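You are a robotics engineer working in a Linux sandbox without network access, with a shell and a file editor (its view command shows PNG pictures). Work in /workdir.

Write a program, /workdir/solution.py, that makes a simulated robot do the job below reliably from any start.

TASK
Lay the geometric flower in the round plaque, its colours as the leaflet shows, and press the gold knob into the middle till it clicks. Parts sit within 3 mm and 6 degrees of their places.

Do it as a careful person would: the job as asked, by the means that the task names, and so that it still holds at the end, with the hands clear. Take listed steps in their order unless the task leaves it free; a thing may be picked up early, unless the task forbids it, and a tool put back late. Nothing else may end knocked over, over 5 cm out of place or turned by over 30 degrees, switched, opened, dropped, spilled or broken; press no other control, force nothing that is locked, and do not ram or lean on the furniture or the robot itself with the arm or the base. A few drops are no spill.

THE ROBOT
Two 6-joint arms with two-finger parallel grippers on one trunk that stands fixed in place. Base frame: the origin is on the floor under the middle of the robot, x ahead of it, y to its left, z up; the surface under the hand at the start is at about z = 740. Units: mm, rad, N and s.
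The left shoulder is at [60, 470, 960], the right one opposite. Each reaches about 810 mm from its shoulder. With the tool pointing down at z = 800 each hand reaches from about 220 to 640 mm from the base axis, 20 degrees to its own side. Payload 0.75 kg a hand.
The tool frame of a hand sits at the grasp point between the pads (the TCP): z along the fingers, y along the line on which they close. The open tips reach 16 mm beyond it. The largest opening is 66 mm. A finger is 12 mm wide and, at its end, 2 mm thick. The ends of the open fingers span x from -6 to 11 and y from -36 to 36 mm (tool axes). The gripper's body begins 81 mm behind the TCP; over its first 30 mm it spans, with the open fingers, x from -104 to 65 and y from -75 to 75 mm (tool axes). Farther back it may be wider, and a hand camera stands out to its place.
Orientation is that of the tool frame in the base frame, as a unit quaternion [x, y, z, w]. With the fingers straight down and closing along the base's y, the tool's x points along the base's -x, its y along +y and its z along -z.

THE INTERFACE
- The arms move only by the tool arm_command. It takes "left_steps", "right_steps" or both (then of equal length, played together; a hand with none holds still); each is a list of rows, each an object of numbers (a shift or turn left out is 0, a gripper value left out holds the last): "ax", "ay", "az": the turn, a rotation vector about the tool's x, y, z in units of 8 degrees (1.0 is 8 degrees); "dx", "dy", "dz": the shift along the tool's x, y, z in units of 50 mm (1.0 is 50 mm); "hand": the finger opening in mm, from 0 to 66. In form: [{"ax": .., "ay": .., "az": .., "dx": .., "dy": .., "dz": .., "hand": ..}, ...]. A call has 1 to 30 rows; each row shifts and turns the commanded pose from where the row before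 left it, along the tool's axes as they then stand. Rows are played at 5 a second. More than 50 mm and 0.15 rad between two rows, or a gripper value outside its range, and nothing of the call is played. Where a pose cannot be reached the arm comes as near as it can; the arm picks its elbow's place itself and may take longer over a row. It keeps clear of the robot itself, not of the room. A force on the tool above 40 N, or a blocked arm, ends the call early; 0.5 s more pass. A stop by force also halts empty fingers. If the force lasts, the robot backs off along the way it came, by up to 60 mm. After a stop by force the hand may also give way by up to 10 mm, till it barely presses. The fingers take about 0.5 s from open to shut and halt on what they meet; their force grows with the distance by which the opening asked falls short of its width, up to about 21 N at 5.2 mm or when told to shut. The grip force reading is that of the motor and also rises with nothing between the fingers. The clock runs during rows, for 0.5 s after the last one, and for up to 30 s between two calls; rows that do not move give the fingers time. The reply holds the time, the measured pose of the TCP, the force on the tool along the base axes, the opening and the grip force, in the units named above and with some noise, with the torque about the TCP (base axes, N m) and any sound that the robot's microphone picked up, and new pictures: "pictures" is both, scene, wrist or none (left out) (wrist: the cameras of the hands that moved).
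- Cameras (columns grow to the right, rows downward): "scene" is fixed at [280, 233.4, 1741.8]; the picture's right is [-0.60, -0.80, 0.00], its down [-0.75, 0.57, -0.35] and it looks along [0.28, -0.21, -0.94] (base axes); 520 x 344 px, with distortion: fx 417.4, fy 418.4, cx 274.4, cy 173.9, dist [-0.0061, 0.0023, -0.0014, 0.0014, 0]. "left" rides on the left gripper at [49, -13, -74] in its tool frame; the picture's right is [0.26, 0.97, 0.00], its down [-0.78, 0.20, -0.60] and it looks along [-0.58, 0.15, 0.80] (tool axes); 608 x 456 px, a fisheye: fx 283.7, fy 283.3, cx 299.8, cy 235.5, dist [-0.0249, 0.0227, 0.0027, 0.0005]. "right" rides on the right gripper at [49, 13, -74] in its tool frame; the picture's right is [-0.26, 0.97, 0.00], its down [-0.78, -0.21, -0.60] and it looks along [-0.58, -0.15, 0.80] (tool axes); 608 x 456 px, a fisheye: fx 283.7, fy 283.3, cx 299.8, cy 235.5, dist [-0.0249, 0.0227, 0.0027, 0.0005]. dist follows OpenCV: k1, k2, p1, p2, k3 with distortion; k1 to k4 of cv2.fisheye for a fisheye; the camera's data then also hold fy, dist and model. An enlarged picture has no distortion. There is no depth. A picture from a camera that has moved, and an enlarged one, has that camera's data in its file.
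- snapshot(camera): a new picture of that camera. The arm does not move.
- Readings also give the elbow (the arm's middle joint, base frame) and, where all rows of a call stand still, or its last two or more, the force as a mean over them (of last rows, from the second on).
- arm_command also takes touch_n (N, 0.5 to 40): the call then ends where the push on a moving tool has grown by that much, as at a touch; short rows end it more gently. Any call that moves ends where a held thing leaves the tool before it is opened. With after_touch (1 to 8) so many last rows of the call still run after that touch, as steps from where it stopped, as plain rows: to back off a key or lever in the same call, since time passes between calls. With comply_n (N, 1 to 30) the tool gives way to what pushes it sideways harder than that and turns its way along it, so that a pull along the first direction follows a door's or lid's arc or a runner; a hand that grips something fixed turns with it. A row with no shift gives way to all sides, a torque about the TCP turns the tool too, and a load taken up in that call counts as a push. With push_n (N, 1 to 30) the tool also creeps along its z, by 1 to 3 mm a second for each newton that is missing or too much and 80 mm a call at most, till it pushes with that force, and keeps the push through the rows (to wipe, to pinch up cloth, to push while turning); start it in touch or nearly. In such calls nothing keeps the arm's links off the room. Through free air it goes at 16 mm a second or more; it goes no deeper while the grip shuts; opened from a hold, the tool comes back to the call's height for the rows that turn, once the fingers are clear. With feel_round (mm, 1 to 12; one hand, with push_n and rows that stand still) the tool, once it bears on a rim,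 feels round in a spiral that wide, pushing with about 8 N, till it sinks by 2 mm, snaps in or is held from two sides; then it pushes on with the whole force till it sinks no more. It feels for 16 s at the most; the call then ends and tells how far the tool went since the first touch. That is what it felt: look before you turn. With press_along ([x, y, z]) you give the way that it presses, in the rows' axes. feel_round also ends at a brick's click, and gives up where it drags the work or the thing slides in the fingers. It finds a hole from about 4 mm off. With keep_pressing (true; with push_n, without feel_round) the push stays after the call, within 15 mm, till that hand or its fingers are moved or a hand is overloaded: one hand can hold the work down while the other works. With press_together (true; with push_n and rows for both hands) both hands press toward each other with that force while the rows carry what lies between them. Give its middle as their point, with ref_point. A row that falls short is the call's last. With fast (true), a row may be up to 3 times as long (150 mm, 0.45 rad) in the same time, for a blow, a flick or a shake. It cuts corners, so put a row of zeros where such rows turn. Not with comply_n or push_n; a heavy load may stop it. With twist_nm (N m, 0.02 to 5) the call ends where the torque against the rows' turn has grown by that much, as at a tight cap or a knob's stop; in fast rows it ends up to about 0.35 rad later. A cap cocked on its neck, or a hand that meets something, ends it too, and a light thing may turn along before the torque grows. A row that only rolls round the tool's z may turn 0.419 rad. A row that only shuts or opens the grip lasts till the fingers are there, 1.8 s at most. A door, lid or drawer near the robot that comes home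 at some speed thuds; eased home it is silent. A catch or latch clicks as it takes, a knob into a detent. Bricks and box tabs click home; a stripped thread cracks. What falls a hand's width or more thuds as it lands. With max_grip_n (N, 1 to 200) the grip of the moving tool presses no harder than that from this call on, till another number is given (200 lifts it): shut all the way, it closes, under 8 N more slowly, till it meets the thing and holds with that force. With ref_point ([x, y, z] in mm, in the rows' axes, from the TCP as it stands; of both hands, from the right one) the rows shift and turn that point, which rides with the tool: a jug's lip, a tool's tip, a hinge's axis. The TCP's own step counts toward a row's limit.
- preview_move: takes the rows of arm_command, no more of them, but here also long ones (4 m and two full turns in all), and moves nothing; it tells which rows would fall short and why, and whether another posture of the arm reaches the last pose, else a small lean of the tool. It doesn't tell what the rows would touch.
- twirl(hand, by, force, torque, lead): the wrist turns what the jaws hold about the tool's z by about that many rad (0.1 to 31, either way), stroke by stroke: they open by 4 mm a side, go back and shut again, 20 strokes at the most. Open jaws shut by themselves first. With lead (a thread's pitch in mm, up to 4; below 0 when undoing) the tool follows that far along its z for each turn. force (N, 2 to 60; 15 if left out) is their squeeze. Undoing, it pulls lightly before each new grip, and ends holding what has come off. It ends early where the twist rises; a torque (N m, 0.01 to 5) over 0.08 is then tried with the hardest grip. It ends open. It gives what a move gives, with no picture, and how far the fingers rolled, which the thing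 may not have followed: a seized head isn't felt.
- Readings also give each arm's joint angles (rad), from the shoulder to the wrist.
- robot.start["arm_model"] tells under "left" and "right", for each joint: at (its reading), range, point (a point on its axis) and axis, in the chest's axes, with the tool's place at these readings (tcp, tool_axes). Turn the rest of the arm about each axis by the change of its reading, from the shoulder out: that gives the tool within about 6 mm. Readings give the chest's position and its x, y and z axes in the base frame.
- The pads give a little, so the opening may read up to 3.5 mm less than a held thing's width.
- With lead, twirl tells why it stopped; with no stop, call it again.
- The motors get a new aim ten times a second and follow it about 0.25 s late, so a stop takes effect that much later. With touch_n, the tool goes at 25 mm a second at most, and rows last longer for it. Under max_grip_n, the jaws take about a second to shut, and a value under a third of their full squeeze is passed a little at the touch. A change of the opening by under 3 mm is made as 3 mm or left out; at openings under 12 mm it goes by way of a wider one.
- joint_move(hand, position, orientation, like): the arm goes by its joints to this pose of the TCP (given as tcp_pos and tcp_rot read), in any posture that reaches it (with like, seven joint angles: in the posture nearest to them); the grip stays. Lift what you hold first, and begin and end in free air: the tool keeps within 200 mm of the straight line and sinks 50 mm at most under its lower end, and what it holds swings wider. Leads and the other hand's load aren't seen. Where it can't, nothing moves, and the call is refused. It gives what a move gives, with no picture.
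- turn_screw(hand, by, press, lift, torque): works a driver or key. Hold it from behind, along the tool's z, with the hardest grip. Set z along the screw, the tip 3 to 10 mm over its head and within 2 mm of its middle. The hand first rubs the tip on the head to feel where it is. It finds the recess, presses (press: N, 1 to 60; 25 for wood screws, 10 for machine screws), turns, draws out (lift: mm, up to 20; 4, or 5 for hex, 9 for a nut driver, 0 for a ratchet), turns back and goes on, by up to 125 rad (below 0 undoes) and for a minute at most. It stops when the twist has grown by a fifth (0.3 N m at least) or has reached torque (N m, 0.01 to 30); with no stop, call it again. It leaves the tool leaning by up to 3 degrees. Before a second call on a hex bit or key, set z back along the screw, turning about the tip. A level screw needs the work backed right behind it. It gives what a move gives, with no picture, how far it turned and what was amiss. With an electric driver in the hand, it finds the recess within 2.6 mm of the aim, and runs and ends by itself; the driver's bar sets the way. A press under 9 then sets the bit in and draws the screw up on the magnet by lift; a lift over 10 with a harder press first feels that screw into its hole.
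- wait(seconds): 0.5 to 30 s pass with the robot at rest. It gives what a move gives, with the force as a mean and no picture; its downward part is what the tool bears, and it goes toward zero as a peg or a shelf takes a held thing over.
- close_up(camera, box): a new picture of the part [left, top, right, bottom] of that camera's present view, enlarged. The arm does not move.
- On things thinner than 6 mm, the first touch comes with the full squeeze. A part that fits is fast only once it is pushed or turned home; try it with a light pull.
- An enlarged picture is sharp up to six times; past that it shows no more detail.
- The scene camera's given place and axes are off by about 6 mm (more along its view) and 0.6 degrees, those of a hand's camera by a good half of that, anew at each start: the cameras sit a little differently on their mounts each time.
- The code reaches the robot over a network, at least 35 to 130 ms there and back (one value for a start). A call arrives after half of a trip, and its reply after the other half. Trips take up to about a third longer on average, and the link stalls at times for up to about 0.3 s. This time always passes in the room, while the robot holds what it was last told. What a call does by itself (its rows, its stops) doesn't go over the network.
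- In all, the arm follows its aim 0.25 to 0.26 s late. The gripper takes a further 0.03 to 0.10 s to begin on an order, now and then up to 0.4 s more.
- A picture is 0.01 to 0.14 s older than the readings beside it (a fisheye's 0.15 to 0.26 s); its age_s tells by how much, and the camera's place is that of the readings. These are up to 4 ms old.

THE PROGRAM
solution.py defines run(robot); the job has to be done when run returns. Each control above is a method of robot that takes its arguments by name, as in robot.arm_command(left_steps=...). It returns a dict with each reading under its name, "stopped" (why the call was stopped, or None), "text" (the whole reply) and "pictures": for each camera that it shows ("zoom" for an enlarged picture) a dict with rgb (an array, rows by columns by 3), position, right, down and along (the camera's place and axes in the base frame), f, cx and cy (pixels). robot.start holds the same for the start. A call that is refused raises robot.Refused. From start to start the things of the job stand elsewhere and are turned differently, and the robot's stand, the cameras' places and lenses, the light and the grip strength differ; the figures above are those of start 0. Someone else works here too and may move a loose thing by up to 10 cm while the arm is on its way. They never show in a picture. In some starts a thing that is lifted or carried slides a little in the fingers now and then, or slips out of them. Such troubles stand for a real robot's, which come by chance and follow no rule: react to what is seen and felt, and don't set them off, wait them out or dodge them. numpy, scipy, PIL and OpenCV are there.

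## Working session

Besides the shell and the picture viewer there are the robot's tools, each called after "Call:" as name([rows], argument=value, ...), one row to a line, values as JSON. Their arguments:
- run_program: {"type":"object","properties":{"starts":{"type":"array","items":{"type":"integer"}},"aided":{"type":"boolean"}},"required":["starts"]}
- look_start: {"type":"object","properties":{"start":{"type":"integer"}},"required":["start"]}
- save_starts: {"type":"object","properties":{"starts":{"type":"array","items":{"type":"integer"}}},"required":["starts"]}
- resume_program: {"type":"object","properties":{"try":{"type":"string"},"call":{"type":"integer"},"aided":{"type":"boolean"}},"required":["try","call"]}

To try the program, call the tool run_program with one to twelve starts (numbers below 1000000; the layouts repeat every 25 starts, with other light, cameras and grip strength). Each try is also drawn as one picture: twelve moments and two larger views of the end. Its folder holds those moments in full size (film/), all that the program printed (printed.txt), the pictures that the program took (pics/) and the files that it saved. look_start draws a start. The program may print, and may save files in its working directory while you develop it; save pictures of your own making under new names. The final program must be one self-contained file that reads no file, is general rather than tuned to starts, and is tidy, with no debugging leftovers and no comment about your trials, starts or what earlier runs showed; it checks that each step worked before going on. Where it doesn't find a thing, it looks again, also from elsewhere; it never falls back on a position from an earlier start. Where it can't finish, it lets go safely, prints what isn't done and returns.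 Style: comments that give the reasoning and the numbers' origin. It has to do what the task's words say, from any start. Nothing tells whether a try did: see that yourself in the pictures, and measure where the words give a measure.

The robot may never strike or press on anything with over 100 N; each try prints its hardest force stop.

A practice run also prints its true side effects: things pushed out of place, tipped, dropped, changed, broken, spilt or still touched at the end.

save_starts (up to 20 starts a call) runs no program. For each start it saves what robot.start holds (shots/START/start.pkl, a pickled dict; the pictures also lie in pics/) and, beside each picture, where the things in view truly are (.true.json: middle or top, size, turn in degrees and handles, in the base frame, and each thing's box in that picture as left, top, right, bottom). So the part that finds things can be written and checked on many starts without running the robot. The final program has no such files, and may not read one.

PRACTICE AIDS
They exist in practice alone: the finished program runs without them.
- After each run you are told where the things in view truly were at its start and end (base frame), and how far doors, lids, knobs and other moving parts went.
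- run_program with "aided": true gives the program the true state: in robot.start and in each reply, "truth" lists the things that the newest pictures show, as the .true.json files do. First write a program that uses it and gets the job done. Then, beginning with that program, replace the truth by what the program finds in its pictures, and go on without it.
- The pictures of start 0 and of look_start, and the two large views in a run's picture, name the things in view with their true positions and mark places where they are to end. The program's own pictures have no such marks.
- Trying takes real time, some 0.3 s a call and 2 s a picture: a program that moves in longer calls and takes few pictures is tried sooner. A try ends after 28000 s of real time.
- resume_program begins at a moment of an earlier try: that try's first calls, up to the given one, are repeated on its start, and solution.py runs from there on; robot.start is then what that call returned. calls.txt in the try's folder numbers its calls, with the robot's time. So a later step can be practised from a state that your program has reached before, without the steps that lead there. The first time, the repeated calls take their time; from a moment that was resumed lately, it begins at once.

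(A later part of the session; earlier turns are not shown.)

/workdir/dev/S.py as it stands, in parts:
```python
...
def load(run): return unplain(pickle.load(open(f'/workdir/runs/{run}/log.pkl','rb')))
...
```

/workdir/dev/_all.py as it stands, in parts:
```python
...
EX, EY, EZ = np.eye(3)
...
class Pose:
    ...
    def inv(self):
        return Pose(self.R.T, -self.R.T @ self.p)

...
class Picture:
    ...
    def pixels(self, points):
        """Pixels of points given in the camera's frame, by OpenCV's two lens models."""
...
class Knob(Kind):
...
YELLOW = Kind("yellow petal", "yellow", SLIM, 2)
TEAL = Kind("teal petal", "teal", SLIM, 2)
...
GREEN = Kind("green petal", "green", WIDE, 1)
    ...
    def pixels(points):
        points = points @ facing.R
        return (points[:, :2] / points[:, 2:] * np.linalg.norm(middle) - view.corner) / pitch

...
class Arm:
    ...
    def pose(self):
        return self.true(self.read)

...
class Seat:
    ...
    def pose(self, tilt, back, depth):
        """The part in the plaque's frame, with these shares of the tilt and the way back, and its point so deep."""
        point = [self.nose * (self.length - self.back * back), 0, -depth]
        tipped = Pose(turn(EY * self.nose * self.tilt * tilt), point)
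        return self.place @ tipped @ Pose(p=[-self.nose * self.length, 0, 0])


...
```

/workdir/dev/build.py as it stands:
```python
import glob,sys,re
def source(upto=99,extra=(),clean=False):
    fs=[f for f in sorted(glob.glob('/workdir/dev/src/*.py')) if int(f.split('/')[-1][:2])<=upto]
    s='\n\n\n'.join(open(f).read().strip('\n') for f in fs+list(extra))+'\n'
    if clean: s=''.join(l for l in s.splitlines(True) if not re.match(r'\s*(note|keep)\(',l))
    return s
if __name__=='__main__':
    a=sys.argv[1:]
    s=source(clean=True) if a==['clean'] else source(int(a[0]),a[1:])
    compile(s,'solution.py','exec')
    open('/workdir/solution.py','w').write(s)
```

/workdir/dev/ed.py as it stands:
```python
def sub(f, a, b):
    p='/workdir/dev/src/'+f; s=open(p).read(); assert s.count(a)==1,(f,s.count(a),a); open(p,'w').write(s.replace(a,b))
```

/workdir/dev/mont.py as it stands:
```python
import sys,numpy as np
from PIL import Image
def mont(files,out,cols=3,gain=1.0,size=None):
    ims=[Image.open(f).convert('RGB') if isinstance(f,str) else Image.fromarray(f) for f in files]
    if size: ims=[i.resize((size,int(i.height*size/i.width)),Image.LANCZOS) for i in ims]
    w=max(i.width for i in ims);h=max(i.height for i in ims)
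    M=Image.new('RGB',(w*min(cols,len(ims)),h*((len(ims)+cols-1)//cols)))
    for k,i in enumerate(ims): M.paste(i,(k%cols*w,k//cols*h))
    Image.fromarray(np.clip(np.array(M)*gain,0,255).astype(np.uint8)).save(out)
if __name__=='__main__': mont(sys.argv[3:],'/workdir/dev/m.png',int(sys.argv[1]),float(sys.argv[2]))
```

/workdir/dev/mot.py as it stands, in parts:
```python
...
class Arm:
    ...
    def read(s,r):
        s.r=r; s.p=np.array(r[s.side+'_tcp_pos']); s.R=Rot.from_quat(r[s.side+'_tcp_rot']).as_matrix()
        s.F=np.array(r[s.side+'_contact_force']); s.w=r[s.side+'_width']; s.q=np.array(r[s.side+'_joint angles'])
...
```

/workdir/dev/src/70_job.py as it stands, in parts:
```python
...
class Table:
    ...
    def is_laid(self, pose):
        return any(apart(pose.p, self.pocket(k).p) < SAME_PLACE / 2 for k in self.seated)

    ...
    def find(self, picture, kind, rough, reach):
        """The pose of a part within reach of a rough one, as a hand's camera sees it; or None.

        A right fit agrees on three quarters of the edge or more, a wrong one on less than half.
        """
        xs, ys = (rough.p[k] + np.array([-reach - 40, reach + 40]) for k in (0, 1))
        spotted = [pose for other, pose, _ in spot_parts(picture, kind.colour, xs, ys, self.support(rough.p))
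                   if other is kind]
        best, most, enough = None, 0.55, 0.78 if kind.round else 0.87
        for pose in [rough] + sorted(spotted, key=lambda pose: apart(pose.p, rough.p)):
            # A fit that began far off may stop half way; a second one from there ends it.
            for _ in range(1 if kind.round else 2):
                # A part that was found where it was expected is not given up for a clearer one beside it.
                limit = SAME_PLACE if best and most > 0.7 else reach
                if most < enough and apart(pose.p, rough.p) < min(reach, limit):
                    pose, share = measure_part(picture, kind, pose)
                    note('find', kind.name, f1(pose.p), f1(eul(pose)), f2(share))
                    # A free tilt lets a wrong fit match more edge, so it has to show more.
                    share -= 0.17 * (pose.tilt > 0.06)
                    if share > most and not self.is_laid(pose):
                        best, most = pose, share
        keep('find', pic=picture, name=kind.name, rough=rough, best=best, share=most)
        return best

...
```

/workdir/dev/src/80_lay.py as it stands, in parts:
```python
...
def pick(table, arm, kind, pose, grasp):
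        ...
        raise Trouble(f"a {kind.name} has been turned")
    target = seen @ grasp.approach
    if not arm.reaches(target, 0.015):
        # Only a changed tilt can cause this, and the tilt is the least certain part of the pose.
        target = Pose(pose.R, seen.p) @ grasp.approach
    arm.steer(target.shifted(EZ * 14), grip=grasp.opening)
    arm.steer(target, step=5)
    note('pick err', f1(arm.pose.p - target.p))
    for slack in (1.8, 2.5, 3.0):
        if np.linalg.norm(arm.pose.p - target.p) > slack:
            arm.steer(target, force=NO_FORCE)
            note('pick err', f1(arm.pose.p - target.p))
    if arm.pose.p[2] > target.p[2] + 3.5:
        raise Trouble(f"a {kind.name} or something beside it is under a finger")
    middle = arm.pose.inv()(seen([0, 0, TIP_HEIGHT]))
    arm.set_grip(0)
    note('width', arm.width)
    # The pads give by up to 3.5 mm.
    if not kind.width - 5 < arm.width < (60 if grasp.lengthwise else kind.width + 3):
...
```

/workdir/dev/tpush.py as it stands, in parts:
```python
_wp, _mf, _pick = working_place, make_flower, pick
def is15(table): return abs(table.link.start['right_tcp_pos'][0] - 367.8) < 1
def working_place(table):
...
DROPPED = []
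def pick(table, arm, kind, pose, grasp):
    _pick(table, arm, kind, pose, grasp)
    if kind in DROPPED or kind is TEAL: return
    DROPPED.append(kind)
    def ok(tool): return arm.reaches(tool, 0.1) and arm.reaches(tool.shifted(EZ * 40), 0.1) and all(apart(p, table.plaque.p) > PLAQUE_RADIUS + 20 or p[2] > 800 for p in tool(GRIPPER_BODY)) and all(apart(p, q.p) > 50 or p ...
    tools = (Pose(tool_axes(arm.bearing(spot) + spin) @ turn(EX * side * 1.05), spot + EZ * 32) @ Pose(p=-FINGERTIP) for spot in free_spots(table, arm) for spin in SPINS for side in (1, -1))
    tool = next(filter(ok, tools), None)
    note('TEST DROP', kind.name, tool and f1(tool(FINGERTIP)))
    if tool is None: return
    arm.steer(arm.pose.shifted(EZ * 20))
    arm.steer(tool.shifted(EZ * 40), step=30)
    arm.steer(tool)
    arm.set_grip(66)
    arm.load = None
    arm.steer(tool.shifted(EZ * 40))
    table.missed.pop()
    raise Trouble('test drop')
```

```bash
cd /workdir/dev; python3 - <<'E'
from ed import sub
sub('80_lay.py','''    for slack in (1.8, 2.5, 3.0):
        if np.linalg.norm(arm.pose.p - target.p) > slack:
''','''    # Friction makes small corrections overshoot, so a small miss is let be. Too low holds better than too high.
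    for _ in range(3):
        if np.linalg.norm(arm.pose.p - target.p + 0.7 * EZ) > 2.7:
''')
sub('70_job.py','''                    if share > most and not self.is_laid(pose):
''','''                    if share > most and pose.tilt < 0.6 and not self.is_laid(pose):
''')
sub('70_job.py','''        """The pose of a part within reach of a rough one, as a hand's camera sees it; or None.
''','''        """The pose of a part that lies on its bottom within reach of a rough pose, by a hand's picture; or None.
''')
s=open('tpush.py').read()
s=s.replace("def is15(table): return abs(table.link.start['right_tcp_pos'][0] - 367.8) < 1","def is15(table): return False")
s=s.replace("if kind in DROPPED or kind is TEAL: return","if DROPPED.count(kind) >= 1 + (kind in (TEAL, GREEN)): return")
s=s.replace("side * 1.05), spot + EZ * 32)","side * (1.05 if kind is YELLOW else 1.3)), spot + EZ * (32 if kind is YELLOW else 62))")
open('tpush.py','w').write(s)
E
python3 build.py 99 tpush.py dbg.py
```

```text
(no output)
```

Call:
run_program(starts=[19,10,6])

```text
start 19: the program ran to its end; ended at 1762 s after 1167 calls; force stops 0; side effects: none; picture: runs/029_start19/film.png
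truly, at the start (base frame, mm): round plaque middle [558.0, -5.0, 751.0], turned -90.0 degrees; yellow petal middle [472.0, 321.0, 754.0], turned 77.0 degrees; teal petal middle [478.0, 242.0, 754.0], turned 3.0 degrees; yellow petal middle [593.0, 325.0, 754.0], turned -35.0 degrees; teal petal middle [487.0, 179.0, 754.0], turned 11.0 degrees; yellow petal middle [551.0, 251.0, 754.0], turned -140.0 degrees; teal petal middle [648.0, 251.0, 754.0], turned -61.0 degrees; blue petal middle [485.0, -177.0, 754.0], turned 129.0 degrees; green petal middle [472.0, -279.0, 754.0], turned -126.0 degrees; blue petal middle [670.0, -256.0, 752.0], turned 104.0 degrees; green petal middle [473.0, -368.0, 754.0], turned 68.0 degrees; blue petal middle [589.0, -329.0, 754.0], turned 180.0 degrees; green petal middle [595.0, -225.0, 754.0], turned -51.0 degrees; gold knob middle [615.0, 151.0, 754.0], turned 20.0 degrees; slim petal board middle [548.0, 252.0, 743.0], turned -82.0 degrees; wide petal board middle [546.0, -266.0, 743.0], turned -88.0 degrees
truly, at the end (base frame, mm): round plaque middle [545.0, -6.0, 751.0], turned -90.0 degrees; yellow petal middle [544.0, -58.0, 764.0], turned 91.0 degrees; teal petal middle [544.0, 46.0, 764.0], turned 90.0 degrees; yellow petal middle [499.0, 20.0, 765.0], turned -30.0 degrees; teal petal middle [589.0, -32.0, 765.0], turned 149.0 degrees; yellow petal middle [589.0, 20.0, 765.0], turned -149.0 degrees; teal petal middle [499.0, -33.0, 764.0], turned -150.0 degrees; blue petal middle [588.0, -81.0, 764.0], turned -60.0 degrees; green petal middle [631.0, -6.0, 765.0], turned 0.0 degrees; blue petal middle [588.0, 69.0, 765.0], turned 60.0 degrees; green petal middle [500.0, -82.0, 765.0], turned -120.0 degrees; blue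 petal middle [456.0, -7.0, 765.0], turned -180.0 degrees; green petal middle [500.0, 70.0, 765.0], turned 120.0 degrees; gold knob middle [542.0, -7.0, 768.0], turned -89.0 degrees; wide petal board middle [546.0, -266.0, 743.0], turned -88.0 degrees
Looking again: test drop
Looking again: test drop
Looking again: test drop
Looking again: test drop
   STOPPED 444 stopped in row 9 (right hand): the held thing left the tool; the comma
Looking again: stopped in row 9 (right hand): the held thing left the tool; the commanded pose is now the measured one
Looking again: test drop
Looking again: test drop
Looking again: test drop
Looking again: a gold knob does not lie in its pocket
Looking again: a gold knob or something beside it is under a finger
Looking again: a gold knob does not lie in its pocket
Looking again: a gold knob does not lie in its pocket
Looking again: a gold knob does not lie in its pocket
Looking again: a gold knob does not lie in its pocket
Looking again: a gold knob does not lie in its pocket
Looking again: a gold knob does not lie in its pocket
Looking again: a yellow petal is not where it was seen
Looking again: a gold knob does not lie in its pocket
Giving up: a step did not come to its end
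Not laid: gold knob
The knob has not clicked.
calls 1167 t 1760.6

start 10: the program ran to its end; ended at 1851 s after 1207 calls; force stops 0; side effects: none; picture: runs/029_start10/film.png
truly, at the start (base frame, mm): round plaque middle [558.0, 45.0, 751.0], turned -93.0 degrees; yellow petal middle [477.0, 364.0, 754.0], turned 9.0 degrees; teal petal middle [478.0, 300.0, 754.0], turned -3.0 degrees; yellow petal middle [546.0, 363.0, 754.0], turned -100.0 degrees; teal petal middle [480.0, 236.0, 754.0], turned 5.0 degrees; yellow petal middle [626.0, 223.0, 754.0], turned 122.0 degrees; teal petal middle [564.0, 302.0, 754.0], turned 6.0 degrees; blue petal middle [503.0, -151.0, 754.0], turned 7.0 degrees; green petal middle [514.0, -284.0, 754.0], turned 175.0 degrees; blue petal middle [657.0, -173.0, 754.0], turned 111.0 degrees; green petal middle [436.0, -320.0, 753.0], turned -168.0 degrees; blue petal middle [629.0, -328.0, 752.0], turned 163.0 degrees; green petal middle [490.0, -207.0, 754.0], turned 170.0 degrees; gold knob middle [629.0, 314.0, 756.0], turned 175.0 degrees; wide petal board middle [548.0, -215.0, 743.0], turned -90.0 degrees; slim petal board middle [548.0, 301.0, 743.0], turned -88.0 degrees
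truly, at the end (base frame, mm): round plaque middle [547.0, 43.0, 751.0], turned -93.0 degrees; yellow petal middle [544.0, -9.0, 765.0], turned 87.0 degrees; teal petal middle [590.0, 14.0, 765.0], turned -34.0 degrees; yellow petal middle [593.0, 66.0, 765.0], turned -152.0 degrees; teal petal middle [500.0, 19.0, 765.0], turned 27.0 degrees; yellow petal middle [503.0, 71.0, 765.0], turned -34.0 degrees; teal petal middle [549.0, 94.0, 765.0], turned -93.0 degrees; blue petal middle [460.0, 47.0, 765.0], turned 177.0 degrees; green petal middle [507.0, 121.0, 765.0], turned 117.0 degrees; blue petal middle [594.0, 115.0, 765.0], turned 57.0 degrees; green petal middle [499.0, -30.0, 764.0], turned -123.0 degrees; blue petal middle [586.0, -35.0, 765.0], turned -63.0 degrees; green petal middle [634.0, 38.0, 765.0], turned -3.0 degrees; gold knob middle [545.0, 44.0, 768.0], turned -80.0 degrees; slim petal board middle [548.0, 301.0, 743.0], turned -88.0 degrees
Looking again: test drop
Looking again: test drop
Looking again: test drop
Looking again: test drop
Looking again: test drop
Looking again: test drop
Looking again: test drop
Looking again: a gold knob does not lie in its pocket
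   STOPPED 745 stopped in row 1 (left hand): the held thing left the tool; the comman
Looking again: stopped in row 1 (left hand): the held thing left the tool; the commanded pose is now the measured one
Looking again: a gold knob is not where it was seen
Looking again: a gold knob does not lie in its pocket
Looking again: a gold knob or something beside it is under a finger
Looking again: a gold knob or something beside it is under a finger
Looking again: a gold knob is not where it was seen
Looking again: a gold knob does not lie in its pocket
Looking again: a gold knob does not lie in its pocket
Looking again: a gold knob does not lie in its pocket
Giving up: a step did not come to its end
Not laid: gold knob
The knob has not clicked.
calls 1207 t 1850.0

start 6: the program ran to its end; ended at 914 s after 623 calls; force stops 0; side effects: none; picture: runs/029_start6/film.png
truly, at the start (base frame, mm): round plaque middle [558.0, -5.0, 751.0], turned -90.0 degrees; yellow petal middle [478.0, 309.0, 754.0], turned -173.0 degrees; teal petal middle [470.0, 256.0, 754.0], turned -3.0 degrees; yellow petal middle [628.0, 327.0, 754.0], turned -23.0 degrees; teal petal middle [482.0, 183.0, 754.0], turned 104.0 degrees; yellow petal middle [613.0, 164.0, 754.0], turned 149.0 degrees; teal petal middle [556.0, 258.0, 754.0], turned 6.0 degrees; blue petal middle [506.0, -215.0, 754.0], turned -41.0 degrees; green petal middle [436.0, -375.0, 753.0], turned 72.0 degrees; blue petal middle [618.0, -183.0, 754.0], turned -150.0 degrees; green petal middle [537.0, -356.0, 754.0], turned -67.0 degrees; blue petal middle [624.0, -333.0, 754.0], turned -79.0 degrees; green petal middle [589.0, -265.0, 754.0], turned 4.0 degrees; gold knob middle [653.0,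 270.0, 756.0], turned 68.0 degrees; slim petal board middle [540.0, 258.0, 743.0], turned -88.0 degrees
truly, at the end (base frame, mm): round plaque middle [540.0, -5.0, 751.0], turned -89.0 degrees; yellow petal middle [540.0, -58.0, 765.0], turned -89.0 degrees; teal petal middle [229.0, 325.0, 752.0], turned 82.0 degrees; yellow petal middle [583.0, 21.0, 765.0], turned 32.0 degrees; teal petal middle [584.0, -31.0, 765.0], turned -31.0 degrees; yellow petal middle [493.0, 20.0, 765.0], turned 150.0 degrees; teal petal middle [494.0, -32.0, 765.0], turned -149.0 degrees; blue petal middle [506.0, -215.0, 754.0], turned -41.0 degrees; green petal middle [436.0, -375.0, 753.0], turned 72.0 degrees; blue petal middle [618.0, -183.0, 754.0], turned -150.0 degrees; green petal middle [537.0, -356.0, 754.0], turned -67.0 degrees; blue petal middle [624.0, -333.0, 754.0], turned -79.0 degrees; green petal middle [589.0, -265.0, 754.0], turned 4.0 degrees; gold knob middle [653.0, 270.0, 756.0], turned 68.0 degrees
Looking again: test drop
Looking again: test drop
Looking again: test drop
Looking again: a place is beyond the left arm's reach
Looking again: a place is beyond the left arm's reach
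Looking again: a place is beyond the left arm's reach
Looking again: a place is beyond the left arm's reach
Looking again: a place is beyond the left arm's reach
Looking again: a place is beyond the left arm's reach
Looking again: a place is beyond the left arm's reach
Looking again: a place is beyond the left arm's reach
Looking again: a place is beyond the left arm's reach
Looking again: a place is beyond the left arm's reach
Looking again: a place is beyond the left arm's reach
Giving up: a place is beyond the left arm's reach
Not laid: teal petal, blue petal, blue petal, blue petal, green petal, green petal, green petal, gold knob
The knob has not clicked.
calls 623 t 911.9
```

```bash
cd /workdir/dev; for s in 19 10 6; do echo == $s; grep -h -E "TEST|ASKEW|LAY|PUT|TROUBLE" ../runs/029_start$s/notes.txt | awk '$1>70' | cut -c1-130 | head -30; done; grep -h -A60 "TEST DROP gold" ../runs/029_start19/notes.txt | grep -E "find|held|width|seated gold|level" | head -12 | cut -c1-140; python3 - <<'E'
from S import *
ims=[]
for r in ('029_start19','029_start10'):
    L=load(r)
    for e in [e for e in L if e['tag']=='find' and 'knob' in e['name']][2:10:2]:
        p=e['pic']; c=(e['best'] or e['rough'])(EZ*8)
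        uv=p.pixels(p.pose.inv()(c[None]))[0]; k=int(p.focal[0]*40/np.linalg.norm(p.pose.p-c))
        im=cv2.resize(cv2.getRectSubPix(p.rgb,(2*k,2*k),tuple(map(float,uv))),(260,260),interpolation=cv2.INTER_CUBIC); cv2.putText(im,f"{r[4:]} {e['n']}",(5,15),0,.5,(255,255,255)); ims.append(im)
Image.fromarray(np.vstack([np.hstack(ims[k:k+4]) for k in range(0,len(ims),4)])).save('z.png')
E
```

```text
== 19
109 TEST DROP yellow petal [405.0, 370.0, 772.0]
114 TROUBLE test drop 
207 TEST DROP teal petal [380.0, 245.0, 802.0]
212 TROUBLE test drop 
230 TEST DROP teal petal [330.0, 245.0, 802.0]
235 TROUBLE test drop 
248 ASKEW teal petal [325.4, 255.7, 755.0] 146.3 18.3
257 LAY FLAT [330.0, 245.0, 748.0] 0.75 [-137.0, 0.0, 140.2] -22.7
366 TEST DROP blue petal [380.0, -270.0, 802.0]
371 TROUBLE test drop 
442 PUT DOWN [380.0, -270.0, 740.0]
444 TROUBLE stopped in row 9 (right hand): the held thing left the tool; the commanded pose is now the measured one 
458 ASKEW blue petal [399.1, -297.6, 755.0] 35.5 21.9
467 LAY FLAT [380.0, -295.0, 748.0] 0.75 [-137.0, 0.0, -151.3] -22.0
522 TEST DROP green petal [405.0, -395.0, 802.0]
527 TROUBLE test drop 
545 TEST DROP green petal [380.0, -295.0, 802.0]
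550 TROUBLE test drop 
671 TEST DROP gold knob [380.0, 245.0, 802.0]
676 TROUBLE test drop 
711 TROUBLE a gold knob does not lie in its pocket 
730 TROUBLE a gold knob or something beside it is under a finger 
778 PUT DOWN [355.0, -270.0, 740.0]
812 TROUBLE a gold knob does not lie in its pocket 
871 TROUBLE a gold knob does not lie in its pocket 
929 TROUBLE a gold knob does not lie in its pocket 
967 TROUBLE a gold knob does not lie in its pocket 
1004 TROUBLE a gold knob does not lie in its pocket 
1038 TROUBLE a gold knob does not lie in its pocket 
1052 TROUBLE a yellow petal is not where it was seen 
== 10
107 TEST DROP yellow petal [405.0, 345.0, 772.0]
112 TROUBLE test drop 
205 TEST DROP teal petal [405.0, 395.0, 802.0]
210 TROUBLE test drop 
228 TEST DROP teal petal [380.0, 395.0, 802.0]
233 TROUBLE test drop 
329 TEST DROP blue petal [405.0, -245.0, 802.0]
334 TROUBLE test drop 
417 PUT DOWN [405.0, -245.0, 740.0]
458 TEST DROP green petal [405.0, -320.0, 802.0]
463 TROUBLE test drop 
481 TEST DROP green petal [405.0, -295.0, 802.0]
486 TROUBLE test drop 
592 TEST DROP gold knob [405.0, 320.0, 802.0]
597 TROUBLE test drop 
632 TROUBLE a gold knob does not lie in its pocket 
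686 PUT DOWN [330.0, 270.0, 740.0]
729 PUT DOWN [405.0, 270.0, 740.0]
745 TROUBLE stopped in row 1 (left hand): the held thing left the tool; the commanded pose is now the measured one 
760 TROUBLE a gold knob is not where it was seen 
813 TROUBLE a gold knob does not lie in its pocket 
832 TROUBLE a gold knob or something beside it is under a finger 
853 TROUBLE a gold knob or something beside it is under a finger 
928 PUT DOWN [405.0, 270.0, 740.0]
941 TROUBLE a gold knob is not where it was seen 
992 TROUBLE a gold knob does not lie in its pocket 
1055 TROUBLE a gold knob does not lie in its pocket 
1117 TROUBLE a gold knob does not lie in its pocket 
== 6
107 TEST DROP yellow petal [405.0, 370.0, 772.0]
112 TROUBLE test drop 
207 TEST DROP teal petal [380.0, 245.0, 802.0]
212 TROUBLE test drop 
230 TEST DROP teal petal [305.0, 245.0, 802.0]
235 TROUBLE test drop 
248 TROUBLE a place is beyond the left arm's reach 
312 TROUBLE a place is beyond the left arm's reach 
341 TROUBLE a place is beyond the left arm's reach 
370 TROUBLE a place is beyond the left arm's reach 
399 TROUBLE a place is beyond the left arm's reach 
428 TROUBLE a place is beyond the left arm's reach 
457 TROUBLE a place is beyond the left arm's reach 
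486 TROUBLE a place is beyond the left arm's reach 
515 TROUBLE a place is beyond the left arm's reach 
544 TROUBLE a place is beyond the left arm's reach 
573 TROUBLE a place is beyond the left arm's reach 
687 find gold knob [330.3, 276.7, 740.5] [-2.2, -5.4, 0.0] 0.75
687 find gold knob [330.3, 276.7, 740.5] [-2.2, -5.4, 0.0] 0.75
690 find gold knob [331.0, 278.2, 738.6] [0.3, 3.1, 0.4] 0.87
693 width 26.2
696 held [0.0, 0.7, 23.5] [-0.7, 0.7, 1.1] [-0.5, 0.3, 0.1] 0.85
700 held [0.2, 0.6, 23.4] [-0.1, -0.1, 0.1] [-0.7, 0.3, 0.2] 0.85
706 level [1.7, -0.5, -4.0] [-0.5, -0.5, 0.4] [-1.8, 5.4, 6.4]
711 seated gold knob [-0.6, 3.0, -0.3] 0.0 0.31 aside 3.3
722 find gold knob [355.2, -8.8, 766.8] [23.5, -5.2, -1.9] 0.8
722 find gold knob [355.1, -8.8, 766.9] [23.5, -4.9, -1.3] 0.78
725 find gold knob [355.1, -11.9, 765.3] [29.7, -10.1, -2.2] 0.71
725 find gold knob [358.4, -10.4, 755.6] [-1.3, 2.4, -0.1] 0.84
```

View /workdir/dev/z.png

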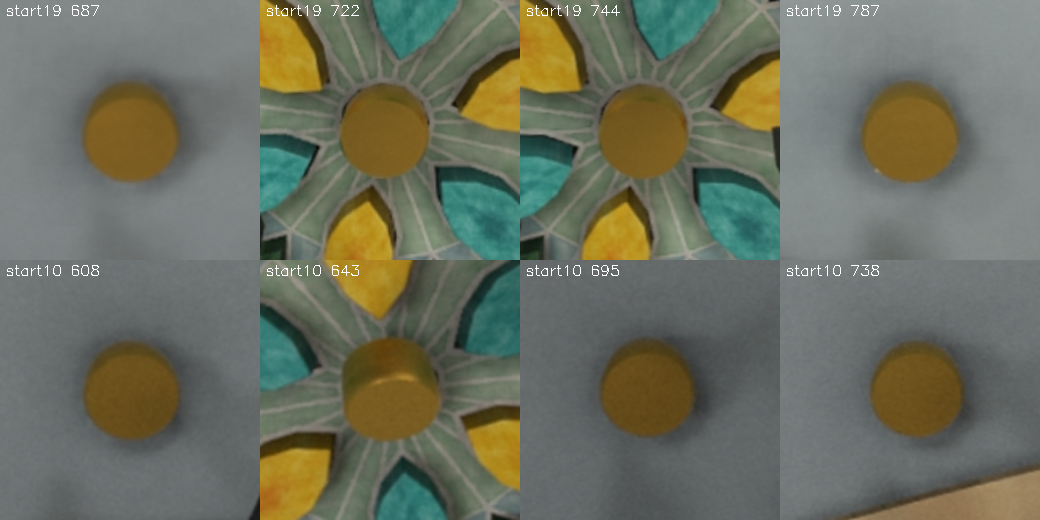

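```bash
cd /workdir/dev; python3 build.py 99 dbg.py; cp -r src src_030
```

```text
(no output)
```

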